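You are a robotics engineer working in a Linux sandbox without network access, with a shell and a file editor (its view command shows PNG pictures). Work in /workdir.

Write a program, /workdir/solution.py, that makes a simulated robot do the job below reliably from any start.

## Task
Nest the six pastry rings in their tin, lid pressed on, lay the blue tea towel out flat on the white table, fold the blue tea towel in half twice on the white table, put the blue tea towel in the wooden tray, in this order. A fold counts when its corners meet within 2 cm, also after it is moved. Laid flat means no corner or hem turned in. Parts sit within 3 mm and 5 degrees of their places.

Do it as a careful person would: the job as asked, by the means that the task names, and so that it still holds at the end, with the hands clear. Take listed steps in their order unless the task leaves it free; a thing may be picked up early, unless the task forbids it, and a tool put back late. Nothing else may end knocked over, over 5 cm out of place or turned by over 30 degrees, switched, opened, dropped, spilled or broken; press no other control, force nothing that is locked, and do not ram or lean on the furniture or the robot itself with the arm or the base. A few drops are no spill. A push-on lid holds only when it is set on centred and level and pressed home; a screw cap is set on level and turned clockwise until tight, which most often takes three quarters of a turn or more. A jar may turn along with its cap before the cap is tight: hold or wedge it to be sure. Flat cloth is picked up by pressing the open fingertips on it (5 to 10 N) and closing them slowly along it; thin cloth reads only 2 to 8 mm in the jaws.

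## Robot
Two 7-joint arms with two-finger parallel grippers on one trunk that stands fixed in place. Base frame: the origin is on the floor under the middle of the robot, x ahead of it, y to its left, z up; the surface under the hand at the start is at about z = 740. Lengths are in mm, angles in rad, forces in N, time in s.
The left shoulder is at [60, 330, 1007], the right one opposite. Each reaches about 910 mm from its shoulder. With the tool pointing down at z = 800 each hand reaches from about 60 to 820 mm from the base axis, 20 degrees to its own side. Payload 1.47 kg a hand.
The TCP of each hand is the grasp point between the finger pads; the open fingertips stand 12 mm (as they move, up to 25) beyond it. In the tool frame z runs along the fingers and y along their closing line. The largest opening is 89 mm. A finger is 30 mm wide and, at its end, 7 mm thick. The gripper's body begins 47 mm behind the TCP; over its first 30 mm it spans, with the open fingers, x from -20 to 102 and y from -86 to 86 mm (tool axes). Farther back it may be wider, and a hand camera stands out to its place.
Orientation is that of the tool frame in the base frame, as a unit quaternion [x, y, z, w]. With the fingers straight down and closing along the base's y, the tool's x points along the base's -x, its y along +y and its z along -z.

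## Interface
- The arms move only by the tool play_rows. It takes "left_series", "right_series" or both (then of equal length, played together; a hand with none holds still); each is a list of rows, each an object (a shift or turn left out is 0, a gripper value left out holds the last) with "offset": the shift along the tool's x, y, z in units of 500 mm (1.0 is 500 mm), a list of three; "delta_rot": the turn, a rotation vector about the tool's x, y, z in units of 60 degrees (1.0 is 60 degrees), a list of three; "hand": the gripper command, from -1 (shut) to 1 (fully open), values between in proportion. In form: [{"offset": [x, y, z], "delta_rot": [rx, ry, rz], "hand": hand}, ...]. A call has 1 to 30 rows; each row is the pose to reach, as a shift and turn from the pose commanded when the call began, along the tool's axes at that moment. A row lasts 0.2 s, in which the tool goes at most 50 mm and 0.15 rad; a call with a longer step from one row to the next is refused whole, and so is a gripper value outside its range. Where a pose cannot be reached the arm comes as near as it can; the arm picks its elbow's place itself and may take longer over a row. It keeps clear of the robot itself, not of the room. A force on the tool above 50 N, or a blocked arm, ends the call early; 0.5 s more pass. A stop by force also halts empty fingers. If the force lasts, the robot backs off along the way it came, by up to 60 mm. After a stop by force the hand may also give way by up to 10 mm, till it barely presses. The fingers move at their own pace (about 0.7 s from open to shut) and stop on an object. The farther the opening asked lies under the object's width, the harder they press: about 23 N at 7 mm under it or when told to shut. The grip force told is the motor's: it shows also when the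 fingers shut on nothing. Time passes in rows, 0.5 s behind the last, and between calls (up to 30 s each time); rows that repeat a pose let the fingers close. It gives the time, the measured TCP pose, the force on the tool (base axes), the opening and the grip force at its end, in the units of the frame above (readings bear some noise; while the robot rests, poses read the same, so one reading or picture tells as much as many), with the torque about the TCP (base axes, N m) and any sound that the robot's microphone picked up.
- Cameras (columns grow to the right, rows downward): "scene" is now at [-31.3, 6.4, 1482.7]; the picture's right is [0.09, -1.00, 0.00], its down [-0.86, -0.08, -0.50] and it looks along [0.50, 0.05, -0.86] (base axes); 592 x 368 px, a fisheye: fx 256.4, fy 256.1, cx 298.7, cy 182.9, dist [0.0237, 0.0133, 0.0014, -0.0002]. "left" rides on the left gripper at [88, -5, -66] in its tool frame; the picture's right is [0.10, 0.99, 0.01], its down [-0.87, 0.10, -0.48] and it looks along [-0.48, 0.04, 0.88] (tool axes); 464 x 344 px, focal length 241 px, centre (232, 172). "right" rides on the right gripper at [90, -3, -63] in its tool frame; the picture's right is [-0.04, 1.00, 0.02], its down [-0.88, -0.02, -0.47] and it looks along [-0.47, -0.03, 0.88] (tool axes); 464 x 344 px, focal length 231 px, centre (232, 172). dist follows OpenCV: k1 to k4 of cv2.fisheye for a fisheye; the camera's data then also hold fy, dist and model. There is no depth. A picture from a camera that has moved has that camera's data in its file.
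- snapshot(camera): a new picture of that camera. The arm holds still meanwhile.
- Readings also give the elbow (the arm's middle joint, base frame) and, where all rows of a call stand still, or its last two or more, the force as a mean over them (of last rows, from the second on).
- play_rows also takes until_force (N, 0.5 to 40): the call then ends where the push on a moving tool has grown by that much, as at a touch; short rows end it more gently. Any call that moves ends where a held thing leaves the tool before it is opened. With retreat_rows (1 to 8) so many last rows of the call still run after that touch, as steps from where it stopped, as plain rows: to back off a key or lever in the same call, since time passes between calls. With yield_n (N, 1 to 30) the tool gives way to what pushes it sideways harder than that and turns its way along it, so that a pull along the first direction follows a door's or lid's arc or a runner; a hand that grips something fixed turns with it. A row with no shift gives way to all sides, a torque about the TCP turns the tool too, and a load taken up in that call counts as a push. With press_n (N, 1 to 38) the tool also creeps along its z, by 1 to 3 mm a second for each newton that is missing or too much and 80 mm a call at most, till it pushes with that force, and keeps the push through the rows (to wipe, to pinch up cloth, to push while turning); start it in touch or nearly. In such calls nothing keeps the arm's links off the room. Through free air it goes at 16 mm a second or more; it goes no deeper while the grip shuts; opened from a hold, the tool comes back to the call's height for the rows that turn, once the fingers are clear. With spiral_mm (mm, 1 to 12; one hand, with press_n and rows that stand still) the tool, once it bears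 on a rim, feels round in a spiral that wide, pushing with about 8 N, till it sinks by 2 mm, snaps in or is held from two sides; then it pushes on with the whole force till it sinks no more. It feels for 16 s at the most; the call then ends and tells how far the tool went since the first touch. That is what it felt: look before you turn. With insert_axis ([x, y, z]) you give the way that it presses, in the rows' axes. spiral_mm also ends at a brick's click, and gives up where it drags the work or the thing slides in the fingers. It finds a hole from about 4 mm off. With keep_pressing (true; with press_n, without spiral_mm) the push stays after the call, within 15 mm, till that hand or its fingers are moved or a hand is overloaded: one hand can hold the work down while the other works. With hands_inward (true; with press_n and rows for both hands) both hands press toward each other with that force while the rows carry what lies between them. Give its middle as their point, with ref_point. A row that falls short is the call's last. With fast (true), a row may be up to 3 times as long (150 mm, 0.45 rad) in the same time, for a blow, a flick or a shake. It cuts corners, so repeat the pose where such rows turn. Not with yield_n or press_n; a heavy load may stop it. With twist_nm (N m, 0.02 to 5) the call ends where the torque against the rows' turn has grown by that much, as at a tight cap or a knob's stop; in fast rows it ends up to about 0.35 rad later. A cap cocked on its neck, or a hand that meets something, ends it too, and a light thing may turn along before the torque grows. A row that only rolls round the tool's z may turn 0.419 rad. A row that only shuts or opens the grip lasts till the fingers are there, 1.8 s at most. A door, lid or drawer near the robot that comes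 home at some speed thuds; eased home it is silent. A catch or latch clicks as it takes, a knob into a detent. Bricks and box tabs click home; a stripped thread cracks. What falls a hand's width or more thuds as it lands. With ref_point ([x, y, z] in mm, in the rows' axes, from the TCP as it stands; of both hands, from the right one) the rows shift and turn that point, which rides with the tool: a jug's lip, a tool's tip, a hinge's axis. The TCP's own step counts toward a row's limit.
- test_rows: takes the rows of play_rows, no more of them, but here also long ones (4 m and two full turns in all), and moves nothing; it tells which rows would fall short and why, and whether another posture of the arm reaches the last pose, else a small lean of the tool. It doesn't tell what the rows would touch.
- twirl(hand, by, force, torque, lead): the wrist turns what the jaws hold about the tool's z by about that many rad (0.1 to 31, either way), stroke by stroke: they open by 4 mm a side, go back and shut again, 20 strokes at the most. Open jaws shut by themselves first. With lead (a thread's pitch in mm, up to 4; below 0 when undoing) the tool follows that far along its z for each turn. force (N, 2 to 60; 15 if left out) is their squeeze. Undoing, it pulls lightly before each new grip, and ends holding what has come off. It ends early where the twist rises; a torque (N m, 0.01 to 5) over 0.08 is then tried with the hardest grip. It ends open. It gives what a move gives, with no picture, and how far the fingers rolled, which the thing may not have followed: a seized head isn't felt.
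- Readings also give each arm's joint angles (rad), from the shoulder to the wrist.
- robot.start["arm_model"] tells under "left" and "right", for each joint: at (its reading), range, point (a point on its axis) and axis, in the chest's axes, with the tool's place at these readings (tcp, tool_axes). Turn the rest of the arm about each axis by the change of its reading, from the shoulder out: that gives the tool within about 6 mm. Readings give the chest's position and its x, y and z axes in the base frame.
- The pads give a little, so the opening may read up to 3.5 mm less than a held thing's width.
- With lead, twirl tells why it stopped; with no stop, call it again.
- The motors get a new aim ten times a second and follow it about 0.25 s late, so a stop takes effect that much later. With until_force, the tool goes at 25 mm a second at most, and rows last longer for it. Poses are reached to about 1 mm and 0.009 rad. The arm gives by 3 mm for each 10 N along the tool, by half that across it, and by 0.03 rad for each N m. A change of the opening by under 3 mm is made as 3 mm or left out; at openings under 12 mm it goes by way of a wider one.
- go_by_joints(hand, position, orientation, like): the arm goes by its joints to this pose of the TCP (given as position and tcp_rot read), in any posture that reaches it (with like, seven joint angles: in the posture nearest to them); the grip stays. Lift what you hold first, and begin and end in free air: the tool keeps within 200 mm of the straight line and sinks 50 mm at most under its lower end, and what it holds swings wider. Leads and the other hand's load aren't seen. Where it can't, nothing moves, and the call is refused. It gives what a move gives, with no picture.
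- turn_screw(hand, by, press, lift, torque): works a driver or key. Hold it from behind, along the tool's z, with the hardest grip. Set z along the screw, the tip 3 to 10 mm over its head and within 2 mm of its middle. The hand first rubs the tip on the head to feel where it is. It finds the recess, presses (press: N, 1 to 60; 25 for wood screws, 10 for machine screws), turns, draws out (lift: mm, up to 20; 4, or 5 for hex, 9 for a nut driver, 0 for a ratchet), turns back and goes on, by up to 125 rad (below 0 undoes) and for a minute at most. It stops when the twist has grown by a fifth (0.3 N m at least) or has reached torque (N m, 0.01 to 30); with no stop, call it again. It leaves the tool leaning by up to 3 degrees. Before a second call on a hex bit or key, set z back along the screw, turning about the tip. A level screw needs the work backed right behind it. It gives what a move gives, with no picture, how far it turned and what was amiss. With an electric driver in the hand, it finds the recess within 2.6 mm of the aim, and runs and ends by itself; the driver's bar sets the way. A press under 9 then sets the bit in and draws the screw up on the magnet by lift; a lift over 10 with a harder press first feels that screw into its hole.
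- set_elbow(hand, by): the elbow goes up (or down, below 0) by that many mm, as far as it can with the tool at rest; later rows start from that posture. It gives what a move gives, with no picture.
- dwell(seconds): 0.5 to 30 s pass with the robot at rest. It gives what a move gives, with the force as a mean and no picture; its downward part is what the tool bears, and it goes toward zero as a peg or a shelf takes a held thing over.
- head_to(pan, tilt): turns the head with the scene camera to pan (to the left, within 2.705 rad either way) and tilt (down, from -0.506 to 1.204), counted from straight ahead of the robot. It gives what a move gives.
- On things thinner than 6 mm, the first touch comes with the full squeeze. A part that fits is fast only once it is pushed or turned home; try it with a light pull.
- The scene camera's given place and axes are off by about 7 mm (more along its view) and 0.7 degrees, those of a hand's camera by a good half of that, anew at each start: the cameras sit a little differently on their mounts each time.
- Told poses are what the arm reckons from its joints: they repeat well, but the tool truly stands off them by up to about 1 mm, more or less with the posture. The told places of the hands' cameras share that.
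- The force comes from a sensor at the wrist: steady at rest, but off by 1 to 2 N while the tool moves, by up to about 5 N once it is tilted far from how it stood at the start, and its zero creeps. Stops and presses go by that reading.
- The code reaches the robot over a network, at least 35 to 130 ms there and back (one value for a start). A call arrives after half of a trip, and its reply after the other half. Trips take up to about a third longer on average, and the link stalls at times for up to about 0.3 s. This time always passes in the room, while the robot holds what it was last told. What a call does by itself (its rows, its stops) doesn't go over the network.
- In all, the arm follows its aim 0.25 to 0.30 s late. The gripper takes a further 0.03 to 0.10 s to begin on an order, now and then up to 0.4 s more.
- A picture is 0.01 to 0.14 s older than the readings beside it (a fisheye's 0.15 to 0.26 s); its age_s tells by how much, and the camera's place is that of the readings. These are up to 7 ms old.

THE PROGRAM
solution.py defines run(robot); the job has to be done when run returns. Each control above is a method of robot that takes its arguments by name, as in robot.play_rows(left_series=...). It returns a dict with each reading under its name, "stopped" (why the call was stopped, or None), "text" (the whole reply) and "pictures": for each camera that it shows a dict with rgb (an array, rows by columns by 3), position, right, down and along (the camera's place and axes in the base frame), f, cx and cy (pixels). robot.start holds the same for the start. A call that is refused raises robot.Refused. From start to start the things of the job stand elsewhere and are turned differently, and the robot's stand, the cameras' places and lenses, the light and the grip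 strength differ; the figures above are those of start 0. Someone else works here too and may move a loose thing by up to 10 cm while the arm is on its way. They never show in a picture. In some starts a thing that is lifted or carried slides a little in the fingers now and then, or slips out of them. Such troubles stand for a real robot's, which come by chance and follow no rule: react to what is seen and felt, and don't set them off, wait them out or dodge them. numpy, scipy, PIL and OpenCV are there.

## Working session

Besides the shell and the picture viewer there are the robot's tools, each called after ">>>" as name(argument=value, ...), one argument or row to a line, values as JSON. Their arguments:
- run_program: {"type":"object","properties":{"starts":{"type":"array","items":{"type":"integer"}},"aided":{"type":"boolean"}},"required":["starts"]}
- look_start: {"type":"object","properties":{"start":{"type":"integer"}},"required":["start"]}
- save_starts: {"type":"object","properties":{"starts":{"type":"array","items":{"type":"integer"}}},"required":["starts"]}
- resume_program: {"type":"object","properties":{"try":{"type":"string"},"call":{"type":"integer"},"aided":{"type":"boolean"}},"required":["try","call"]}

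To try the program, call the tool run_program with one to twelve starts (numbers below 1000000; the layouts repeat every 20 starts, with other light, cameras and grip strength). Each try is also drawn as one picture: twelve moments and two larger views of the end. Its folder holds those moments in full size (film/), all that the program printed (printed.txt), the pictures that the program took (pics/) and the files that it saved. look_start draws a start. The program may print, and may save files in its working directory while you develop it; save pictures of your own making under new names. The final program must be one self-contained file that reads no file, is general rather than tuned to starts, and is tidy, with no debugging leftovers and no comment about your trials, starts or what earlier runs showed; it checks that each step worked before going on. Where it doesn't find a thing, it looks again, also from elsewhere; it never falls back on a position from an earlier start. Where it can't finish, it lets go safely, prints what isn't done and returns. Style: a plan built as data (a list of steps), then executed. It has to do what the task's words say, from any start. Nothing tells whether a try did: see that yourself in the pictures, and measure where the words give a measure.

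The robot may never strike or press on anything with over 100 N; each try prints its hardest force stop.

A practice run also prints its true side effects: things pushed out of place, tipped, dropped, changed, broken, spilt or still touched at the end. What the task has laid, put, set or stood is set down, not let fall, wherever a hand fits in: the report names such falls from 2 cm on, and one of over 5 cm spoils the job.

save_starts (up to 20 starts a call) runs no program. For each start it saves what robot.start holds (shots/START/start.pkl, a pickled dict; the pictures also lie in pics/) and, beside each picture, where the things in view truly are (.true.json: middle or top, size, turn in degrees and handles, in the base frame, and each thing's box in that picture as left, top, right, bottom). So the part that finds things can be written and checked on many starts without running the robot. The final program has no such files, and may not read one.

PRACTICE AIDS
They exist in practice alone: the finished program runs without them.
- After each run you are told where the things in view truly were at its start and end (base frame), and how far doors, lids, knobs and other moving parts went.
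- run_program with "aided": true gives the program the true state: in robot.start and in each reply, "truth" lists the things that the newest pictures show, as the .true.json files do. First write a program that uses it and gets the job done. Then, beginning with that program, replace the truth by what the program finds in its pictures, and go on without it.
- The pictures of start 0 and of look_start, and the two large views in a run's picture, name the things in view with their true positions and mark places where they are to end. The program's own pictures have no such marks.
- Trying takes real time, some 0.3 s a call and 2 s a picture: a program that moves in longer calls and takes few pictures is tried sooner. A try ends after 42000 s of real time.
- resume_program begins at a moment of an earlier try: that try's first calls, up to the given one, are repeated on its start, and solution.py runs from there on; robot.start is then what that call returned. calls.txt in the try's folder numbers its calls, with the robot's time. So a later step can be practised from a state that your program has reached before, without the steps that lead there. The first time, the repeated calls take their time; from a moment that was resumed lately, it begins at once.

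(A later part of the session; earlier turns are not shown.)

```bash
cd /workdir && cat src/70_hands.py src/72_towel.py src/90_plan.py
```

```text
# ---------------------------------------------------------------- handling the towel

HANG_DEPTH = 180.0
HANG = 485.0  # fingertips this far over the table hold the towel clear of it by a short edge
ELBOW_ROOM = 27.0  # what the fingers need around a corner
OVERHANG = 24.0  # how far the folded towel's loose ends are slid over the table's edge
SLIDE_SPAN = 270.0
CLASP_TILT = 0.75
EDGE_ROOM = 211.0  # a hand fits between the trunk and a table's edge that is this far ahead
FOLD_SKEW = 6.0  # of the flat towel's diagonals: it gives the outer layer its longer way round the second fold
SETTLE = (12, 44, 26)
ONE_PLEAT = 3.1  # shut jaws that read more than this hold several layers
EMPTY = 0.7  # shut jaws that read less than this hold no cloth
# By the number of folds: the depth and height from which the towel is looked at, its length along the lane and its width.
SHAPES = ((270, 260, TOWEL_LENGTH, TOWEL_WIDTH), (190, 170, TOWEL_LENGTH / 2, TOWEL_WIDTH),
          (160, 150, TOWEL_WIDTH / 2, TOWEL_LENGTH / 2))


def together(*stations):
    """Each hand's waypoints, from stations that give a pose for each hand."""
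    return {hand: [station[hand] for station in stations] for hand in stations[0]}


class Hands:
    """Pinches, carries and lets go of cloth."""

    def __init__(self, bench):
        self.bench, self.rig = bench, bench.rig
        self.holding = set()

    def spot(self, hand, xy, height, yaw=None, lean=(0.0, 0.0)):
        yaw = within_wrist(hand, xy, self.rig.aim[hand][3] if yaw is None else yaw)
        bend = 1 if self.rig.now[f"{hand}_joint angles"][5] > -0.15 else -1
        return reaching(hand, xy, self.bench.z + height, yaw, lean, bend)

    def tips(self, hand):
        return self.rig.position(hand) + fingertip(0) * self.rig.axes(hand)[:, 2]

    def across(self, hand, tip, turned=1.0):
        """The yaw at which the jaws close along a tip's middle line, nearest to so many right angles of outward turn."""
        yaws = yaw_choices(hand, tip.place, bearing(tip.inward) + np.pi / 2)
        return min(yaws, key=lambda yaw: abs(yaw - SIDE[hand] * turned * np.pi / 2))

    def span(self):
        return distance(self.tips("left"), self.tips("right"))

    def room(self, xy):
        """How far a place lies from the tin, the tray and the drop in front of the table."""
        bench = self.bench
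        return min(distance(xy, bench.tin.centre) - LID_RADIUS, bench.off_tray(xy), bench.table.local(xy)[0] + 15)

    def resting(self, hand, xy, yaw, opening, lean=(0.0, 0.0)):
        """The pose in which the lowest corner of the open fingertips is just over the table."""
        tool = self.spot(hand, xy, 0, yaw, lean)
        dip = np.abs(tool_axes(tool)[2, :2]) @ [FINGER_WIDTH / 2, opening / 2]
        return tips_at(xy, self.bench.z + 3.5 + dip, yaw, tool[4:], opening)

    def pinch(self, shapes, opening):
        """Press the open fingertips on the cloth and close them; shapes give each hand's pose by opening."""
        rig = self.rig
        openings = np.r_[[opening] * 4, np.linspace(opening, 0, int(opening / 5.5) + 1)[1:], 0, 0]
        paths = {hand: [shape(width) for width in openings] for hand, shape in shapes.items()}
        self.carry({hand: [shifted(path[0], z=70), path[0]] for hand, path in paths.items()}, step=25, opening=opening)
        if not rig.move(paths, opening=openings, press_n=7):
            rig.grip(shapes, 0)
        if any(rig.opening(hand) > 18 for hand in shapes):
            rig.grip(shapes, opening)
            raise Stuck("the fingers closed on something other than the towel")
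        self.holding |= set(shapes)
        self.carry({hand: shifted(path[-1], z=22) for hand, path in paths.items()})

    def scoop(self, tips, turned, inset, rise=0.0):
        """Pinch at tips: the inner finger pins the cloth this far in, and the outer one sweeps the tip up to it."""
        opening = inset + np.clip(min(self.room(tip.place) for tip in tips.values()) - ELBOW_ROOM + 8, 6, 14)

        def shape(hand, width):
            tip, tilt = tips[hand], min(np.arcsin(min(rise / (width + FINGER_THICKNESS), 1.0)), 0.36)
            middle = tip.place + (inset - np.cos(tilt) * width / 2) * tip.inward
            tool = self.resting(hand, middle, self.across(hand, tip, turned), opening, tilt * tip.inward)
            return shifted(tool, z=np.sin(tilt) * (width - opening) / 2)

        self.pinch({hand: partial(shape, hand) for hand in tips}, opening)

    def gather(self, grips, opening, floor=0.0):
        """Pinch up a pleat between both fingers; grips give each hand's place and yaw."""
        tools = {hand: shifted(self.resting(hand, *grip, opening), z=floor) for hand, grip in grips.items()}
        self.pinch({hand: lambda _, tool=tool: tool for hand, tool in tools.items()}, opening)

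    def clasp(self, hand, corner, side):
        """Take all layers by their faces at the overhanging left (1) or right (-1) corner; gives where the finger went in."""
        table = self.bench.table
        inward, yaw = -side * table.axes[1], table.yaw + SIDE[hand] * np.pi
        lowest = partial(tips_at, corner + 18 * inward, self.bench.z - 7, yaw, opening=OPEN)
        tilt = max(np.linspace(CLASP_TILT, 0.55, 9), key=lambda slant: min(arm_slack(hand, lowest(slant * inward)), 3))
        places = {gap: table.place((-FINGER_WIDTH / 2 - gap, table.local(corner)[1])) for gap in range(3, 14, 2)}
        leans = [self.spot(hand, places[3] + ahead * inward, 38, yaw, tilt * inward)[4:] for ahead in (20, 65)]
        back = min(0, *np.dot(leans, table.axes[0])) * table.axes[0]

        def jaws(ahead, height, width=OPEN):
            middle = place + (ahead + np.cos(tilt) * width / 2) * inward - min(height, 0) * back
            return tips_at(middle, self.bench.z + height + np.sin(tilt) * width / 2, yaw, tilt * inward + back, width)

        for gap, place in places.items():
            low = gap - 40 + 25 * np.linalg.norm(back)
            self.carry({hand: [jaws(-15, 30), jaws(-15, 8)]}, step=20, opening=OPEN)
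            past = self.rig.go(hand, jaws(-15, low), step=5, until_force=5)
            if past or not self.rig.now["stopped"]:
                break
        if not past:
            raise Stuck("the finger did not get past the table's edge")
        self.carry({hand: [jaws(18, low), jaws(24, -12), jaws(29, -2), jaws(36, 6)]}, step=7)
        widths = np.linspace(OPEN, 0, 9)[1:]
        self.holding.add(hand)
        self.carry({hand: [jaws(36, 6, width) for width in widths]}, opening=widths)
        return place

    def carry(self, goals, step=30.0, **options):
        if not self.rig.move(goals, step=step, **options):
            raise Stuck(self.rig.now["stopped"] or "an arm did not get to its place")
        if any(self.rig.opening(hand) < EMPTY for hand in self.holding):
            raise Stuck("the towel is not in the grip")
        self.rig.raise_elbows(goals)

    def stretch(self, limit):
        """Draw the hands this far apart, or till the cloth between them is just taut; gives their distance."""
        rig = self.rig
        apart = unit((self.tips("left") - self.tips("right"))[:2])
        slack = (rig.force("right") - rig.force("left"))[:2] @ apart
        for _ in range(6):
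            way = max(limit - self.span(), 2.0) / 2 * apart
            if rig.move({hand: shifted(rig.aim[hand], SIDE[hand] * way) for hand in HANDS}, step=3, until_force=1.3):
                break
            if (rig.force("right") - rig.force("left"))[:2] @ apart - slack > 1.0:
                self.carry({hand: shifted(rig.aim[hand], -3.5 * SIDE[hand] * apart) for hand in HANDS})
                break
        return self.span()

    def behind(self, tips, inset, height=0.0, opening=0.0, floor=0.0, turned=1.0):
        """The poses with the fingertips this far in from tips and over the cloth."""
        return {hand: shifted(self.resting(hand, tip.place + inset * tip.inward, self.across(hand, tip, turned), opening),
                              z=floor + height) for hand, tip in tips.items()}

    def arch(self, tips, pin, length, travel, floor=0.0, turned=1.0):
        """Pin tips with the outer finger and arch a length of the cloth behind them, which bends out an upward crease."""
        pads, middle = partial(self.behind, tips, opening=length, floor=floor, turned=turned), pin + length / 2
        openings = length - travel * np.clip(np.arange(-3, 7) / 4, 0, 1)
        self.carry(together(pads(middle + 30, 55), pads(middle + 30, 8), pads(middle, 5), pads(middle)), step=20, opening=length)
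        self.rig.move(together(*[pads(middle)] * len(openings)), opening=openings, press_n=7)
        self.rig.grip(tips, length + 2)
        self.carry(pads(middle, 45))

    def press(self, tips, floor=0.0, pull=0.0, turned=1.0, stroke=48.0):
        """Stroke outward over tips with the shut fingers, press on them and draw them outward by `pull`."""
        pads = partial(self.behind, tips, floor=floor, turned=turned)
        self.carry(together(pads(stroke, 55), pads(stroke, 20)), step=25, opening=0)
        self.carry(together(pads(stroke, 6), pads(stroke, 6), pads(16, 6), pads(16, 3), pads(16, 0.5)), step=10)
        self.rig.move(together(*[pads(16)] * 7, *[pads(16 - pull)] * 3, pads(16 - pull / 2)), step=3, press_n=6)
        self.carry(pads(16 - pull / 2, 60))

    def slide(self, start, goal, ahead, hands=HANDS):
        """Press lightly on the towel, this far ahead of a frame's origin, and slide it to another frame."""
        across, turned, opening = (SLIDE_SPAN / 2, 1, 40) if len(hands) == 2 else (0, 2, 80)

        def pressing(frame, height=2.0):
            return {hand: shifted(self.resting(hand, frame.place((ahead, across * SIDE[hand])),
                                               frame.yaw + SIDE[hand] * turned * np.pi / 2, opening), z=height)
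                    for hand in hands}

        self.carry(together(pressing(start, 60), pressing(start, 5)), opening=opening)
        self.rig.move(together(*[pressing(start)] * 6, pressing(goal), pressing(goal)), step=10, press_n=4.5)
        self.rig.shift(hands, z=60)

    def release(self, hands, opening):
        self.rig.grip(hands, opening)
        self.holding -= set(hands)


class TowelWork:
    """Spreads the towel in the lane between the tin and the tray, folds it and puts it away."""

    def __init__(self, bench):
        self.bench, self.rig, self.hands = bench, bench.rig, Hands(bench)
        self.tried = []  # the tips at which the towel, as it lies, did not come up
        self.tray_home = None  # where the tray belongs, while it is elsewhere

    @cached_property
    def lane(self):
        """The frame of the free lane: from the front edge, along its middle."""
        table, (left, right) = self.bench.table, self.bench.lane_sides()
        return Frame(table.place((0, max((left + right) / 2, left - TOWEL_WIDTH / 2 - 55))), table.yaw)

    def abreast(self, depth, height, span, turns=(1, 1), lean=0.0, swing=0.0, tilts=(0.0, 0.0), across=0.0):
        """Both hands side by side over the lane.

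        turns: each wrist's outward turn, in right angles. lean: the fingers point ahead by this much.
        swing: the pair is turned about its middle. tilts: each hand's fingers point inward by this much.
        """
        line = Frame(self.lane.place((depth, across)), self.lane.yaw + swing)
        return {hand: self.hands.spot(hand, line.place((0, SIDE[hand] * span / 2)), height,
                                      line.yaw + SIDE[hand] * turned * np.pi / 2, (lean, -SIDE[hand] * inward) @ line.axes)
                for hand, turned, inward in zip(HANDS, turns, tilts)}

    # Looking

    def border(self, views, centre=None, half=380.0, cell=1.5, height=3.0):
        grid = Grid.around(self.lane.place((250, 0)) if centre is None else centre, half, cell)
        return outline(towel_mask(views, grid, self.bench.z + height, self.bench.table), grid)

    def look_down(self, hand, xy, height, yaw):
        """A picture of a place from a hand that stands this high."""
        self.hands.carry({hand: self.hands.spot(hand, xy + (45 - 0.3 * height) * heading(yaw), height, yaw)},
                         step=45, hold=1, opening=OPEN)
        return self.rig.look(hand)

    def look_closely(self, hand, tip, turned=1.0, inset=0.0, floor=0.0):
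        """The outline around a tip, from a hand that stands over it or this far within, and the picture."""
        view = self.look_down(hand, tip.place + inset * tip.inward, 125, self.hands.across(hand, tip, turned))
        return self.border([view], tip.place, 130, 1.0, floor + 3), view

    def examine(self, hand, tip):
        """Look at a tip from within and from without; gives it anew, how high it stands and how blunt it is."""
        looks = []
        for inset in (100, -30):
            border, view = self.look_closely(hand, tip, inset=inset)
            slant = (view.position[:2] - tip.place) @ tip.inward / (view.position[2] - self.bench.z)
            looks.append((slant, *tip_profile(border, tip)))
        slant, shift, _ = np.subtract(*looks)
        return farthest_tip(border, -tip.inward), 3 + shift / slant, looks[0][2]

    def survey(self, depth, height, across=0.0):
        """Pictures from both hands over the lane."""
        self.hands.carry(self.abreast(depth, height, 250, tilts=(0.35, 0.35), across=across), step=45, hold=1, opening=OPEN)
        self.rig.relax(HANDS)
        return [self.rig.look(hand) for hand in HANDS]

    def sheet(self, folds, slack=14.0):
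        """The towel's outline in the lane, which has to be that of so many folds, and the pictures that show it."""
        depth, height, length, width = SHAPES[folds]
        views = self.survey(depth, height)
        across = self.lane.local(self.border(views))[:, 1].mean()
        if abs(across) > 50:
            views = self.survey(depth, height, across)
        sheet = fit_sheet(self.border(views), self.lane.yaw)
        for near, far in ((0, 1), (3, 2)):
            side = sheet.corners[near] - sheet.corners[far]
            if folds and self.lane.local(sheet.corners[near])[0] < 5 and np.linalg.norm(side) > length - OVERHANG - 24:
                sheet.corners[near] = sheet.corners[far] + (length - 2) * unit(side)
        if not sheet.measures(length, width, slack) or self.bench.off_tray(sheet.corners).min() < 0:
            raise Stuck("the towel does not lie " + ("squarely folded" if folds else "flat"))
        return sheet, views

    # Finding a short edge

    def take_tip(self, hand, tip, turned):
        """Look at a tip from close by and pinch it; if it stays down, reach lower with the outer finger."""
        for rise in (0.0, 3.5):
            border, _ = self.look_closely(hand, tip, turned)
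            outward = border @ -tip.inward - 3 * np.maximum(np.linalg.norm(border - tip.place, axis=1) - 30, 0)
            close = tip_at(border, int(outward.argmax()))
            if distance(close.place, tip.place) > 55 or self.hands.room(close.place) < ELBOW_ROOM - 7:
< truncated lines 261-463 >
...sed, 52)
        for hand in missed:
            self.take_tip(hand, tips[hand], 1)
        span, turns = self.hang()
        way = [self.abreast(depth, height, span, turns) for depth, height in ((-45, HANG), (-45, 420), (60, 370), (240, 180))]
        hands.carry(together(*way, self.abreast(410, 50, span, (1.3, 1.3)), self.abreast(480, 16, span, (1.5, 1.5), 0.4)))
        hands.release(HANDS, 30)
        self.rig.shift(HANDS, z=35, opening=60)

    def draw_back(self):
        """Draw the flat towel back by its near end, which unrolls the tips that were pinched."""
        start = self.sheet(0, 30)[0].frame
        self.hands.slide(start, Frame(start.place((-24, 0)), start.yaw), 38 - TOWEL_LENGTH / 2)

    def square_up(self):
        """Press the corners flat by pairs, and draw out the shorter diagonal till the towel lies square."""
        for round_ in range(3):
            sheet, _ = self.sheet(0, 16 if round_ else 30)
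            press = partial(self.hands.press, stroke=max(48, 30 + 2 * sheet.blunt.max()))
            skew = distance(*sheet.corners[::2]) - distance(*sheet.corners[1::2]) - FOLD_SKEW
            short, long = ({"left": sheet.tip(index + 2), "right": sheet.tip(index)} for index in (int(skew > 0), int(skew <= 0)))
            if not round_:
                press(long)
            elif abs(skew) < 5:
                return
            press(short, pull=min(2 + 0.45 * abs(skew), 10))

    def uncurl(self):
        """Bend down those tips of the flat towel that pinching has left standing up."""
        sheet, _ = self.sheet(0, 16)
        for index, hand in enumerate(("right", "right", "left", "left")):
            for travel in (18, 32):
                tip, height, _ = self.examine(hand, sheet.tip(index))
                if height < 7:
                    break
                self.hands.arch({hand: tip}, 7, 32, travel)

    def spread(self):
        self.lay_flat(self.open_out())
        self.draw_back()
        self.square_up()
        self.uncurl()

    def check_flat(self):
        if self.sheet(0)[0].blunt[1:3].max() > 16:
            raise Stuck("a corner of the towel is turned in")

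    def fold(self):
        """Lift the towel by the middles of its long edges and draw both halves over the front edge together."""
        hands, lane = self.hands, self.lane
        sheet, views = self.sheet(0)
        left, right = edge_middles(views, sheet.corners, self.bench.z + 3)
        crease = Frame((left + right) / 2, (2 * sheet.frame.yaw + bearing(left - right) - np.pi / 2) / 3)
        span, drop = distance(left, right) - 32, TOWEL_LENGTH / 2
        hands.gather({hand: (crease.place((ahead, SIDE[hand] * span / 2)), crease.yaw + SIDE[hand] * np.pi / 2)
                      for hand, ahead in zip(HANDS, (-1.5, 2))}, 46)
        held, end = partial(self.abreast, span=span - 3), drop - 14
        hands.carry({hand: shifted(self.rig.aim[hand], -2 * SIDE[hand] * crease.axes[1], drop - 20) for hand in HANDS})
        hands.carry(together(held(lane.local(crease.origin)[0], drop + 25), held(-45, drop + 25), held(-45, drop - 50),
                             held(40, drop - 75), held(115, 120), held(end - 55, 55, lean=-0.2),
                             held(end - 28, 25, lean=-0.5), held(end, 12, lean=-0.5)), step=25)
        hands.release(HANDS, 26)
        hands.carry(together(held(end + 22, 52, lean=-0.5), held(end, 130)))

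    def slide_to_edge(self, folds, across=-10):
        """Slide the folded towel till its loose ends overhang the table; gives its corners."""
        lane, length = self.lane, SHAPES[folds][2]
        for _ in range(4):
            sheet, _ = self.sheet(folds, 20)
            if np.abs(lane.local(sheet.corners[[0, 3]])[:, 0] + OVERHANG).max() < 9:
                return sheet.corners
            goal = Frame(lane.place((length / 2 - OVERHANG - 3, across)), lane.yaw)
            if folds == 1:
                self.hands.slide(sheet.frame, goal, -35)
            else:
                self.bench.park("left")
                self.hands.slide(sheet.frame, goal, -15, ["right"])
        raise Stuck("the towel did not slide to the table's edge")

    def lying_end(self):
        """The frame of the end that lies on the table below the hands: its origin is the right corner."""
        lane = self.lane
        border = self.border([self.rig.look(hand) for hand in HANDS], lane.place((100, 0)), 220, 1.0)
        depth, across = lane.local(border).T
        middle = np.abs(across) < 70
        end = middle & (depth < depth[middle].min(initial=200) + 50)
        if end.sum() < 50:
            raise Stuck("the towel's end did not come to lie on the table")
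        slope, offset = np.polyfit(across[end], depth[end], 1)
        edge = Frame(lane.place((offset, 0)), lane.yaw - slope)
        ahead, aside = edge.local(border).T
        side = (np.abs(ahead - 35) < 20) & (aside < 0)
        if not side.any():
            raise Stuck("the towel's end does not lie open")
        return Frame(edge.place((0, np.median(aside[side]))), edge.yaw)

    def settle(self, tip, floor, turned=1.0):
        """Bend the four tips of the folded towel down on each other."""
        border, _ = self.look_closely("right", tip, turned, floor=floor)
        self.hands.arch({"right": Tip(farthest_tip(border, -tip.inward).place, tip.inward, tip.angle)}, *SETTLE, floor, turned)

    def fold_again(self):
        """Lift the folded towel by one side, trail the other side onto the table and lay the first back on it."""
        hands, lane = self.hands, self.lane
        corners = self.slide_to_edge(1)
        crease, loose = corners[2:]
        edge, width = Frame(loose, bearing(crease - loose)), distance(crease, loose)
        swings = np.linspace(-np.pi / 2, 0, 6)
        hands.carry(together(*[self.abreast(130, 150, 290, (2.5, 1), swing=swing) for swing in swings[[2, 0]]]), step=45)
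        hands.carry({"left": hands.spot("left", crease, 100), "right": hands.spot("right", loose, 100)})
        beside = hands.clasp("right", loose, 1)
        hands.carry({"right": hands.spot("right", beside - 48 * lane.axes[1], 20, lean=-0.35 * lane.axes[1])})
        hands.scoop({"left": Tip(crease, unit((-1, -1) @ edge.axes), np.pi / 2)}, 1.5, 40, 1.5)
        grips = {"left": np.array([27, width - 31]), "right": np.array([36, edge.local(beside)[0] - 3])}
        held = partial(self.abreast, span=grips["left"][1] - grips["right"][1] - 3, turns=(3, 1), tilts=(0.25, 0))
        hands.carry(together(held(130, 200, swing=swings[0]), *[held(130, 335, swing=swing) for swing in swings]), step=25)
        hands.carry(together(held(-45, 335), held(-45, 250), held(40, 225), held(325, 125)), step=25)
        end = Frame(lane.place((100, -(grips["left"][1] + grips["right"][1]) / 2)), lane.yaw)

        def over(ahead, height, lean, turns=(2.5, 1)):
            return {hand: hands.spot(hand, end.place(grips[hand] + (ahead + 3, 2.5)), height, end.yaw + SIDE[hand] * turned * np.pi / 2,
                                     slant @ end.axes) for hand, turned, slant in zip(HANDS, turns, ((lean / 4, -0.25), (lean, 0)))}

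        for _ in range(2):
            hands.carry(over(100, 110, 0, (3, 1)), step=15, hold=1)
            end = self.lying_end()
        hands.carry(together(over(60, 85, 0.3), over(20, 50, 0.5)), step=15)
        self.rig.move(over(0, 20, 0.5), step=5, hold=1, until_force=10)
        hands.release(HANDS, 30)
        hands.carry(over(-25, 50, 0.5), opening=70)
        hands.carry(over(20, 130, 0))
        tip = Tip(end.origin, unit((1, 1) @ end.axes), np.pi / 2)
        hands.press({"right": tip}, floor=5)
        self.settle(tip, 5)

    def slide_tray(self, *route):
        """Take the tray by the wall that faces the lane and slide it through these frames."""
        bench, hands, rig = self.bench, self.hands, self.rig

        def at_wall(tray, height=16):
            return hands.spot("right", tray.place((-30, (TRAY_SIZE[1] - TRAY_WALL) / 2 - 3)), height, tray.yaw - np.pi)

        bench.travel({"right": at_wall(bench.tray, 40)}, opening=46)
        if not rig.go("right", at_wall(bench.tray), step=5, until_force=5):
            raise Stuck("the fingers did not get over the tray's wall")
        rig.grip(["right"], 0)
        if rig.opening("right") > EMPTY:
            rig.go("right", *map(at_wall, route), step=20, hold=1)
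        rig.grip(["right"], 30)
        rig.shift(["right"], z=60)
        bench.look_at_tray(route[-1])
        if distance(bench.tray.origin, route[-1].origin) > 25:
            raise Stuck("the tray did not slide along")
        bench.tray = route[-1]

    def tray_route(self):
        """The tray's way from beside the lane, behind the towel, till it lies across the lane."""
        stations = [*np.linspace((350, -320, 0), (350, -130, np.pi / 2), 7), (295, -10, np.pi / 2)]
        return [Frame(self.lane.place((depth, across)), self.lane.yaw + turned) for depth, across, turned in stations]

    def put_away(self):
        """Draw the tray up, take the folded towel by both of its open corners and trail it in."""
        bench, hands, lane = self.bench, self.hands, self.lane
        aside = max(range(0, 131, 10), key=lambda by: min(bench.table.place((0, by - TOWEL_LENGTH / 4))[0], EDGE_ROOM))
        corners = self.slide_to_edge(2, lane.local(bench.table.origin)[1] + aside)
        bench.find_tray()
        self.tray_home = self.tray_home or bench.tray
        self.slide_tray(*self.tray_route())

        start = lane.local(corners[[0, 3]].mean(axis=0))
        goal = lane.local(bench.tray.place((0, TOWEL_WIDTH / 4 - 9)))

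        def held(edge, ahead, height, span, tilt=0.5):
            return self.abreast(edge[0] + 5 + ahead, height, span, (2, 2), tilts=(tilt, tilt), across=edge[1])

        for height in (200, 100):
            hands.carry(held(start, 0.3 * height, height, 220, CLASP_TILT), step=45)
        for hand, corner in (("right", corners[0]), ("left", corners[3])):
            hands.clasp(hand, corner, SIDE[hand])
            self.rig.shift([hand], -14 * SIDE[hand] * lane.axes[1], 4)
        span, rise = hands.span(), ((20, 45), (72, 100), (150, 150), (175, 170), (175, 220))
        hands.carry(together(*[held(start, *stage, span) for stage in rise]), step=20)
        hands.carry(together(*[held(goal, *stage, span) for stage in rise[::-1]]), step=20)
        hands.carry(held(goal, 0, 22, span + 4), step=10, hold=1)
        hands.release(HANDS, 30)
        hands.carry(held(goal, 0, 56, 200), opening=70)
        hands.carry(held(goal, 20, 110, 260))
        tips = {hand: Tip(lane.place(goal + (0, SIDE[hand] * TOWEL_LENGTH / 4)), unit((1, -SIDE[hand]) @ lane.axes), np.pi / 2)
                for hand in HANDS}
        hands.press(tips, floor=TRAY_FLOOR + 5, turned=2.5)
        self.settle(tips["right"], TRAY_FLOOR + 5, 2.5)

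    def check_put_away(self):
        bench = self.bench
        view = bench.find_tray()
        sheet = fit_sheet(self.border([view], bench.tray.origin, 260, height=TRAY_FLOOR + 5), bench.tray.yaw)
        if not sheet.measures(TOWEL_LENGTH / 2, TOWEL_WIDTH / 2, 24) or bench.off_tray(sheet.corners).max() > 10:
            raise Stuck("the towel does not lie folded in the tray")

    def return_tray(self):
        if self.tray_home:
            self.bench.find_tray()
            route = [self.tray_home, *self.tray_route()]
            reached = np.argmin([distance(frame.origin, self.bench.tray.origin) for frame in route[1:]])
            self.slide_tray(*route[reached::-1])
            self.tray_home = None

    def check_tray_home(self):
        if self.tray_home:
            raise Stuck("the tray is not back in its place")
        self.check_put_away()

    def let_go(self):
        """Bring what the hands still hold of the towel down in the lane, put the tray back and clear the hands."""
        hands, rig = self.hands, self.rig

        def bring(depth, height):
            way = self.lane.place((depth, 0)) - np.mean([hands.tips(hand)[:2] for hand in hands.holding], axis=0)
            rig.move({hand: hands.spot(hand, hands.tips(hand)[:2] + way, height) for hand in hands.holding}, step=30)

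        with suppress(Stuck):
            self.bench.park(*set(HANDS) - hands.holding)
        if any(hands.tips(hand)[2] > self.bench.z + 60 for hand in hands.holding):
            bring(150, 430)
            for hand in [hand for hand in hands.holding if rig.opening(hand) < EMPTY]:
                hands.release([hand], OPEN)
                self.bench.park(hand)
            if hands.holding:
                bring(380, 65 if len(hands.holding) == 2 else 35)
        if hands.holding:
            hands.release(list(hands.holding), 50)
        self.return_tray()
        self.bench.park(*HANDS)


# ---------------------------------------------------------------- the plan


@dataclass
class Step:
    """A step of the job. Its functions raise Stuck where they fail.

    check: looks whether the step's result holds; the steps without one test theirs as they go.
    """
    name: str
    work: Callable
    let_go: Callable
    tries: int
    check: Optional[Callable] = None


def make_plan(bench):
    tin, towel, park = TinWork(bench), TowelWork(bench), partial(bench.park, *HANDS)
    return [
        Step("look over the table", bench.explore, park, 3),
        *[Step(f"nest the {name} ring", partial(tin.nest, radius), tin.let_go, 7)
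          for name, radius in zip(RING_NAMES, RING_RADII)],
        Step("press the lid on", tin.close, tin.let_go, 7),
        Step("lay the towel out flat", towel.spread, towel.let_go, 10, towel.check_flat),
        Step("fold the towel in half", towel.fold, towel.let_go, 5, partial(towel.sheet, 1)),
        Step("fold the towel in half again", towel.fold_again, towel.let_go, 5, partial(towel.sheet, 2)),
        Step("put the towel in the tray", towel.put_away, towel.let_go, 4, towel.check_put_away),
        Step("slide the tray back to its place", towel.return_tray, park, 4, towel.check_tray_home),
        Step("clear the hands", park, park, 2),
    ]


def succeeds(step, action):
    try:
        if action:
            action()
    except Stuck as trouble:
        print(f"{step.name}: {trouble}")
        return False
    return True


def run(robot):
    """Work through the plan; after a failure, go on behind the last step whose result holds."""
    plan, done = make_plan(Bench(robot)), 0
    while done < len(plan):
        step = plan[done]
        done += 1
        if succeeds(step, step.work) and succeeds(step, step.check):
            continue
        succeeds(step, step.let_go)
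        step.tries -= 1
        if not step.check:
            done -= 1
        while done and not succeeds(plan[done - 1], plan[done - 1].check):
            done -= 1
        if step.tries <= 0 and step in plan[done:]:
            print("Not done:", "; ".join(step.name for step in plan[done:-1]))
            return
    print("Done.")
```

```bash
cd /workdir && sed -n 78,290p src/72_towel.py
```

```text
        """Look at a tip from close by and pinch it; if it stays down, reach lower with the outer finger."""
        for rise in (0.0, 3.5):
            border, _ = self.look_closely(hand, tip, turned)
            outward = border @ -tip.inward - 3 * np.maximum(np.linalg.norm(border - tip.place, axis=1) - 30, 0)
            close = tip_at(border, int(outward.argmax()))
            if distance(close.place, tip.place) > 55 or self.hands.room(close.place) < ELBOW_ROOM - 7:
                raise Stuck("the towel's tip was no longer in its place")
            with suppress(Stuck):
                return self.hands.scoop({hand: close}, turned, 46, rise)
            self.hands.release([hand], 52)
        raise Stuck("the towel's tip did not come up")

    def take_any_tip(self, middle):
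        """Pinch a tip, if possible an open corner of one layer, or else the towel's middle; gives the hand."""
        bench = self.bench
        bench.park("left")
        views = [self.look_down("right", middle + (0, 10), 360, -np.pi / 2)]
        border = self.border(views, middle)

        def strain(tip, hand):
            return max(distance(tip.place, SHOULDER[hand]) - FULL_REACH, 0) - 0.02 * SIDE[hand] * self.lane.local(tip.place)[1]

        def merit(choice):
            tip = choice[0]
            misses = sum(distance(tip.place, place) < 40 for place in self.tried)
            return (1000 * corner_likeness(views, tip, bench.z + 3) - 0.4 * self.lane.local(tip.place)[0]
                    - strain(*choice) - 400 * misses)

        choices = [(tip, min(HANDS, key=partial(strain, tip))) for tip in find_tips(border) if self.hands.room(tip.place) > ELBOW_ROOM]
        if not choices:
            self.hands.gather({"right": (border.mean(axis=0), -np.pi / 2)}, 60, floor=TRAY_FLOOR + 5)
            return "right"
        for spare in range(min(len(choices), 3))[::-1]:
            tip, hand = max(choices, key=merit)
            self.tried.append(tip.place)
            bench.park(OTHER[hand])
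            self.take_tip(hand, tip, 0)
            if self.rig.opening(hand) < ONE_PLEAT or not spare:
                return hand
            self.rig.shift([hand], z=-12)
            self.hands.release([hand], 52)
            self.rig.shift([hand], z=70)

    def take_lowest_corner(self, hand):
        """Draw the lowest corner of the hanging towel out over the table and pinch it; gives how far it hung."""
        hands, lane, holder, side = self.hands, self.lane, OTHER[hand], SIDE[hand]

        def held(across, height):
            return hands.spot(holder, lane.place((140, side * across)), height, lane.yaw - 0.4 * side)

        aside, yaw = lane.place((140, side * 310)), lane.yaw + side * 1.5 * np.pi
        hands.carry({holder: [hands.spot(holder, hands.tips(holder), 130), held(60, 600)],
                     hand: [hands.spot(hand, lane.place((200, side * 350)), 240),
                            hands.spot(hand, aside, 240, yaw, 0.55 * heading(yaw))]})
        self.tried.clear()
        hands.release([hand], OPEN)
        plane = Grid((-160, 200), (160, 550), 2.0)
        squares = blue_squares(hanging_dye(self.rig.look(hand), hands.tips(holder), lane.axes[0], plane), plane)
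        length = plane.xy[squares, 1].max(initial=280) + 12
        hands.carry({holder: [held(140, length + 40), held(0, length - 40), held(-230, length - 215)]}, step=25)
        view = self.look_down(hand, lane.place((140, side * 90)), 250, yaw)
        tip = farthest_tip(self.border([view], lane.place((140, side * 60)), 250), side * lane.axes[1])
        if side * lane.local(tip.place)[1] < -30 or self.hands.room(tip.place) < ELBOW_ROOM:
            raise Stuck("the towel's lowest corner did not come to lie in the open")
        self.take_tip(hand, tip, 2)
        return length

    def open_tips(self, view):
        """The tips that lie free in front of the hands."""
        with suppress(Stuck):
            return [tip for tip in find_tips(self.border([view]))
                    if self.lane.local(tip.place)[0] < 260 and self.hands.room(tip.place) > ELBOW_ROOM]
        return []

    def lay_loose_corners(self, length):
        """Spread the hands and trail the towel's loose corners onto the table behind them.

        The hand next to the uppermost corner keeps its hold and is given; the other one lets go.
        """
        hands, lane = self.hands, self.lane

        def ridge(depth, height, span):
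            return {hand: hands.spot(hand, lane.place((depth, SIDE[hand] * span / 2 - 15)), height) for hand in HANDS}

        hands.carry(ridge(90, 350, hands.span()))
        span = hands.stretch(min(length - 15, 480))
        hands.carry(together(ridge(20, 350, span), ridge(100, 270, span), ridge(350, 125, span)), step=25)
        tips = [lane.local(tip.place) for tip in self.open_tips(self.rig.look("scene"))]
        keeper = HANDS[int(min(tips, key=tuple)[1] < -15)] if tips else min(HANDS, key=self.rig.opening)
        self.lay_down(OTHER[keeper])
        return keeper

    def lay_down(self, hand):
        """Lay one hand's part of the towel down at the back, and raise the hand."""
        hands, place = self.hands, self.lane.place((330, 145 * SIDE[hand] - 15))
        hands.carry({hand: hands.spot(hand, place, 40)})
        hands.release([hand], 50)
        hands.carry({hand: hands.spot(hand, place, 180)}, step=45)

    def take_next_corner(self, hand):
        """Pinch the loose corner that shares a short edge with the other hand's; False if it does not show."""
        lane, held = self.lane, self.hands.tips(OTHER[hand])
        view = self.look_down(hand, lane.place((160, -40 * SIDE[hand])), 250, lane.yaw + SIDE[hand] * np.pi)

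        def misfit(tip):
            return abs(distance(at(tip.place, self.bench.z), held) - TOWEL_WIDTH + 70) + 50 * abs(tip.angle - np.pi / 2)

        tips = [tip for tip in self.open_tips(view) if misfit(tip) < 75]
        if tips:
            self.take_tip(hand, min(tips, key=misfit), 1)
        else:
            self.bench.park(hand)
        return bool(tips)

    def take_short_edge(self, middle):
        """Pass the towel from hand to hand till they have the corners of a short edge; gives the hand that had its first."""
        keeper = self.take_any_tip(middle)
        for _ in range(7):
            length = self.take_lowest_corner(OTHER[keeper])
            if length > TOWEL_LENGTH - 20:
                keeper = self.lay_loose_corners(length)
                if not self.take_next_corner(OTHER[keeper]):
                    continue
                if self.rig.opening(keeper) < ONE_PLEAT:
                    return keeper
            keeper = OTHER[keeper]
            self.hands.carry({keeper: self.hands.spot(keeper, self.lane.place((160, 70 * SIDE[keeper])), 110)})
            self.lay_down(OTHER[keeper])
        raise Stuck("no short edge of the towel was found")

    def hanging_width(self):
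        top, plane = at(self.lane.place((HANG_DEPTH, 0)), self.bench.z + HANG), Grid((-220, 90), (220, 240), 3.0)
        dye = ndimage.uniform_filter(hanging_dye(self.rig.look("scene"), top, self.lane.axes[1], plane), 5)
        mask = largest_patch(ndimage.grey_closing(dye, 7) > max(0.15, 0.3 * np.percentile(dye, 99)))
        return mask.sum(axis=0).mean() * plane.cell

    def untwist(self, keeper):
        """Turn the hand whose corner was not seen till the towel hangs wide; gives the hands' span and turns."""
        swivel = [turns[::SIDE[keeper]] for turns in ((0.7, 1.2), (0.9, 1.6), (2.2, 1.6), (3, 1.2))]
        self.hands.carry(self.abreast(HANG_DEPTH, 220, 250, (0.5, 1)[::SIDE[keeper]]))
        widths = [0.0]
        for slack, stages in ((235, swivel[:1]), (205, swivel), (205, swivel[::-1])):
            self.hands.carry(together(*[self.abreast(HANG_DEPTH, HANG, slack, turns) for turns in stages]))
            span = self.hands.stretch(265)
            widths.append(self.hanging_width())
            if widths[-1] > TOWEL_WIDTH - 32 or widths[-1] > widths[-2] > 0:
                break
        return span, stages[-1]

    # Laying out, folding and putting away

    def end_corners(self, end):
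        """The corners of the towel's far (1) or near (-1) end, which is slid clear of the things beside it."""
        for needed in (ELBOW_ROOM, ELBOW_ROOM, ELBOW_ROOM - 5):
            border = self.border(self.survey(170 + 50 * end, 200))
            tips = {hand: corner_toward(border, (end, SIDE[hand]) @ self.lane.axes) for hand in HANDS}
            left, right = (tips[hand].place for hand in HANDS)
            if not -70 < distance(left, right) - TOWEL_WIDTH < 14 or not any(tip.square for tip in tips.values()):
                break
            if min(self.hands.room(left), self.hands.room(right)) > needed:
                return tips
            start = Frame((left + right) / 2, bearing(left - right) - np.pi / 2)
            if min(self.hands.room(start.place((-40 * end, side * SLIDE_SPAN / 2))) for side in (1, -1)) < 20:
                break
            aside = np.clip(-self.lane.local(start.origin)[1], -40, 40)
            self.hands.slide(start, Frame(start.place((30, aside)), self.lane.yaw), -40 * end)
        raise Stuck("the corners of the towel's end do not lie open")

    def hang(self):
        """Raise the towel by both hands and draw them apart; gives their span and turns, which keep the cameras apart."""
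        span = min(self.hands.span() - 3, 265)
        turns = [np.interp(span, (190, 240, 260), (1.5, 1.3, 1))] * 2
        self.hands.carry(self.abreast(HANG_DEPTH, HANG, span, turns))
        return self.hands.stretch(300), turns

    def hang_behind(self, tips):
        """Hang the towel by pleats behind two corners, which spares their tips another crease."""
        self.hands.gather({hand: (tip.place + 42 * tip.inward, self.hands.across(hand, tip)) for hand, tip in tips.items()}, 36)
        return self.hang()

    def trail(self, span, turns):
        """Trail the hanging towel's lower end flat over the table, and leave the rest in front of it."""
        self.hands.carry(together(*[self.abreast(depth, height, span, turns) for depth, height in
                                    ((490, 475), (240, 360), (-30, 200), (130, 120), (130, 30))]))
        self.hands.release(HANDS, 50)
        self.hands.carry(self.abreast(130, 140, span, turns), step=45)

    def open_out(self):
        """Lay one end of the towel open, turning the towel over if a corner lies under; gives that end's corners."""
        self.bench.park(*HANDS)
        border, near = self.border([self.rig.look("scene")], half=600, cell=3.0), None
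        if cv2.contourArea(border.astype(np.float32)) > 0.66 * TOWEL_LENGTH * TOWEL_WIDTH:
            with suppress(Stuck):
                near = self.end_corners(-1)
        self.trail(*(self.hang_behind(near) if near else self.untwist(self.take_short_edge(border.mean(axis=0)))))
        tips = self.end_corners(1)
        if any(self.examine(hand, tips[hand])[2] > 12 for hand in HANDS):
            self.trail(*self.hang_behind(tips))
            tips = self.end_corners(1)
        return tips

    def lay_flat(self, tips):
        """Take the towel up by these corners, and draw it flat over the table's front edge."""
        hands = self.hands
        with suppress(Stuck):
            hands.scoop(tips, 1, 38)
        missed = [hand for hand in HANDS if not EMPTY < self.rig.opening(hand) < 18]
        if missed:
            hands.release(missed, 52)
        for hand in missed:
            self.take_tip(hand, tips[hand], 1)
        span, turns = self.hang()
        way = [self.abreast(depth, height, span, turns) for depth, height in ((-45, HANG), (-45, 420), (60, 370), (240, 180))]
```

```bash
cd /workdir && cat dev/x_base.py dev/z_base.py; cat dev/states128.py | cut -c1-300; grep -n "def funnel" -A32 src/60_tin.py; grep -n "def tip_profile" -A22 src/34_cloth.py
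```

```text
# ---- experiment helpers (never in the final program)
import time, pickle
LOG=open('log.txt','w')
def log(*a): print(*a,file=LOG,flush=True)
def r1(a): return np.round(np.asarray(a,float),1).tolist()
TRUTH={}
_call=Rig.call
STATE=dict(n=0,calls=0,tag='')
def call(self,control,**kw):
    t=time.time(); r=_call(self,control,**kw); STATE['calls']+=1
    for th in (r.get('truth') or []): TRUTH[th['name']]=th
    if control=='snapshot':
        STATE['n']+=1
        pickle.dump(dict(pic=r['pictures'][kw['camera']],truth=r.get('truth'),mount=self.mount.get(kw['camera']),white=self.white.get(kw['camera']),now={k:v for k,v in self.now.items() if k not in('pictures','truth')}),open('snap_%03d_%s_%s.pkl'%(STATE['n'],kw['camera'],STATE['tag']),'wb'))
        log('  #%d snap %d %s'%(STATE['calls'],STATE['n'],kw['camera']))
    elif 'left_position' in r:
        hs=[h for h in HANDS if h+'_series' in kw or kw.get('hand')==h]
        log('  #%d'%STATE['calls'],control[:4],len(kw.get(hs[0]+'_series',[])) if hs else '',{k:v for k,v in kw.items() if 'series' not in k and k not in('like','orientation')} or '','t=%.0f real %.1f'%(r['time'],time.time()-t),(r['stopped'] or '')[:105]+(' J%s %s'%(r['left_joint angles'],r['right_joint angles']) if 'its limit' in (r['stopped'] or '') else ''),'REACH '+r['text'][max(0,r['text'].find('out of reach')-40):][:230] if 'out of reach' in r['text'] else '','HEARD '+r['text'].split('heard')[1][:20] if 'heard' in r['text'] else '',*[(h[0],r1(r[h+'_position']),r[h+'_contact_force'],r[h+'_gripper_width']) for h in hs])
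    if 'left_position' in r and any(th['name']=='blue tea towel' for th in r.get('truth') or []):
        print(repr((STATE['calls'],STATE['tag'],TRUTH['blue tea towel']['own_corners'],TRUTH['blue tea towel']['top_z'],[r1(r[h+'_position'])+[r[h+'_gripper_width']] for h in HANDS])),file=CLOG,flush=True)
    return r
CLOG=open('corners.txt','w')
Rig.call=call
def snap(g,cam,tag=''):
    STATE['tag']=tag; v=g.look(cam); STATE['tag']=''; return v
def towel(tag=''):
    t=TRUTH['blue tea towel']; c=np.array(t['own_corners'])
    log('TOWEL',tag,c.astype(int).tolist(),'open',t['lies_open'],'top',t['top_z'],'sides',[int(distance(c[i],c[(i+1)%4])) for i in range(4)],{k:v for k,v in t.items() if k not in('name','centre','corners','own_corners','lies_open','top_z','box')})
    return c
def begin(robot):
    for th in (robot.start.get('truth') or []): TRUTH[th['name']]=th
    return Rig(robot)
_paths=Rig.paths
def paths(self,goals,step,hold=0):
    P=_paths(self,goals,step,hold); n=len(next(iter(P.values())))
    Q={h:P.get(h,[self.aim[h]]*n) for h in HANDS}
    c=min(clearance(a,b) for a,b in zip(Q['left'],Q['right'])); sl=min(arm_slack(h,t) for h in P for t in P[h])
    if c<25 or sl<-6: log('  ! clearance %.0f slack %.0f'%(c,sl))
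    return P
Rig.paths=paths
# A hand as balls in tool axes (x, y, z, radius): fingers, body, camera and wrist.
HAND_BALLS = np.array([(0, 0, 10, 24), (0, 0, -20, 34), (0, 42, -70, 36), (0, -42, -70, 36),
                       (0, 0, -115, 52), (0, 0, -170, 50), (0, 0, -240, 62),
                       (95, 0, -76, 32), (62, 0, -115, 22)], float)


def clearance(tool, other):
    """The gap between two hands."""
    first, second = (hand[:3] + HAND_BALLS[:, :3] @ tool_axes(hand).T for hand in (tool, other))
    apart = np.linalg.norm(first[:, None] - second, axis=-1)
    return float((apart - HAND_BALLS[:, 3] - HAND_BALLS[:, 3:]).min())


def setup(robot):
    b=Bench(robot); f=b.rig.look('left').picture['f']; key=min(STATES,key=lambda k:abs(STATES[k]['f']-f)); load_state(b,STATES[key]); save_state(b)
    return b,TowelWork(b)
def tell(t,tag):
    for h in HANDS: snap(t.rig,h,tag.replace(' ','_'))
    c=np.array(TRUTH['blue tea towel']['own_corners']); c=np.c_[t.lane.local(c),c[:,2]-t.bench.z]
    if np.sort(cdist(c,c).ravel())[4]>250:
        k=np.argsort(c[:,0]); near=k[:2][np.argsort(c[k[:2],1])]; far=k[2:][np.argsort(c[k[2:],1])]; STATE['order']=[near[0],far[0],far[1],near[1]]
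    print(tag,*['(%d,%d|%d)'%tuple(np.round(v)) for v in c[STATE.get('order',[0,1,2,3])]])
STATES={213: {'z': 748.0, 'table': ([292.0, 0.0], -0.07417649320975901), 'tray': ([459.0, -383.0], 0.15707963267948966), 'tin': [568.0, 198.0], 'mount': {'left': [3.1639634241226355, -1.7879562307760986, -3.3459956742738455, -0.0012986687342743095, 0.0026520681741349942, 0.011288944363470313], 'righ
186:    def funnel(self, radius):
187-        """Shut the jaws crosswise over the tin's rim, to bring in a ring that sits cocked or on top; True if it is in now."""
188-        rig, top, widths = self.rig, self.bench.z + TIN_HEIGHT + 3, np.linspace(OPEN, 2 * radius - 3, 14)
189-        for yaw in (2 * TIN_YAW, TIN_YAW):
190-            jaws = [tips_at(self.tin.centre + self.hollow, top, yaw, opening=width) for width in widths]
191-            self.bench.travel({"left": shifted(jaws[0], z=35)}, opening=OPEN)
192-            if rig.go("left", jaws[0], step=4, until_force=4):
193-                rig.go("left", *jaws, opening=widths)
194-                rig.grip(["left"], 2 * radius + 8)
195-        return self.measure_nested(radius)
196-
197-    def look_at_tin(self):
198-        place = self.tin.centre + AHEAD * heading(TIN_YAW)
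199-        self.rig.go("left", shifted(self.rig.aim["left"], z=20), pose(place, self.bench.z + 95, TIN_YAW), step=30, hold=1)
200-        return self.rig.look("left")
201-
202-    def measure_nested(self, radius):
203-        """Whether this ring is the innermost one on the tin's floor; notes where it stands."""
204-        view = self.look_at_tin()
205-        self.tin.centre, _ = trace_tin(view, self.tin.centre, self.bench.z, 5.0)
206-        traces = {size: trace_nested(view, self.tin.centre, size, self.bench.z + TIN_FLOOR)
207-                  for size in RING_RADII if 0 <= size - radius < 5}
208-        centre, score = traces[radius]
209-        nested = score >= max(0.17, *(other for _, other in traces.values()))
210-        if nested:
211-            self.hollow = centre - self.tin.centre
212-        return nested
213-
214-    def centre_ring(self, radius, overshoot):
215-        """Dip a corner of the shut fingers into the innermost ring and push it to the middle."""
216-        tilt, depth, ahead = 0.75, 3.0, heading(TIN_YAW)
217-        section = Frame(np.zeros(2), TIN_YAW).place(rectangle((2 * depth, 2 * FINGER_THICKNESS)))
218-        push = -unit(self.hollow)
123:def tip_profile(border, tip):
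124-    """How far the border reaches beyond a tip's place, and how much it lacks there of a right angle's point."""
125-    out, across = Frame(tip.place, bearing(-tip.inward)).local(border).T
126-    return out.max(), np.ptp(across[out > out.max() - 15]) / 2 - 15
127-
128-
129-def corner_likeness(views, tip, z):
130-    """How well the outline and the squares at a tip match those of an open corner, up to 1."""
131-    grid = Grid.around(tip.place, 90, 1.5)
132-    dye, _ = dye_map(views, at(grid.xy, z))
133-    patch = Grid((-18, -18), (54, 54), 3.0).xy.reshape(-1, 2)
134-    patch = patch[patch.sum(axis=1) < 75]
135-    bands = [np.where((patch * TOWEL_ROWS / TOWEL_LENGTH + start) % 1 < STRIPE, 0.3, 1.0) * (patch > 0) for start in (0, STRIPE)]
136-    models = [first[:, 0] * second[:, 1] for first in bands for second in bands]
137-    places = Grid.around(tip.place, 12, 3.0).xy.reshape(-1, 1, 2)
138-    seen = np.vstack([grid.sample(dye, Frame(places, bearing(tip.inward) - np.pi / 4 + swing).place(patch))
139-                      for swing in np.linspace(-0.5, 0.5, 9)])
140-    return float(np.nan_to_num(1 - cdist(models, seen, "correlation")).max())
141-
142-
143-def edge_middles(views, corners, z):
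144-    """The middles of the flat towel's left and right edges, counted off on its rows of squares."""
145-    starts, ways = corners[[3, 0]], corners[[2, 1]] - corners[[3, 0]]
```

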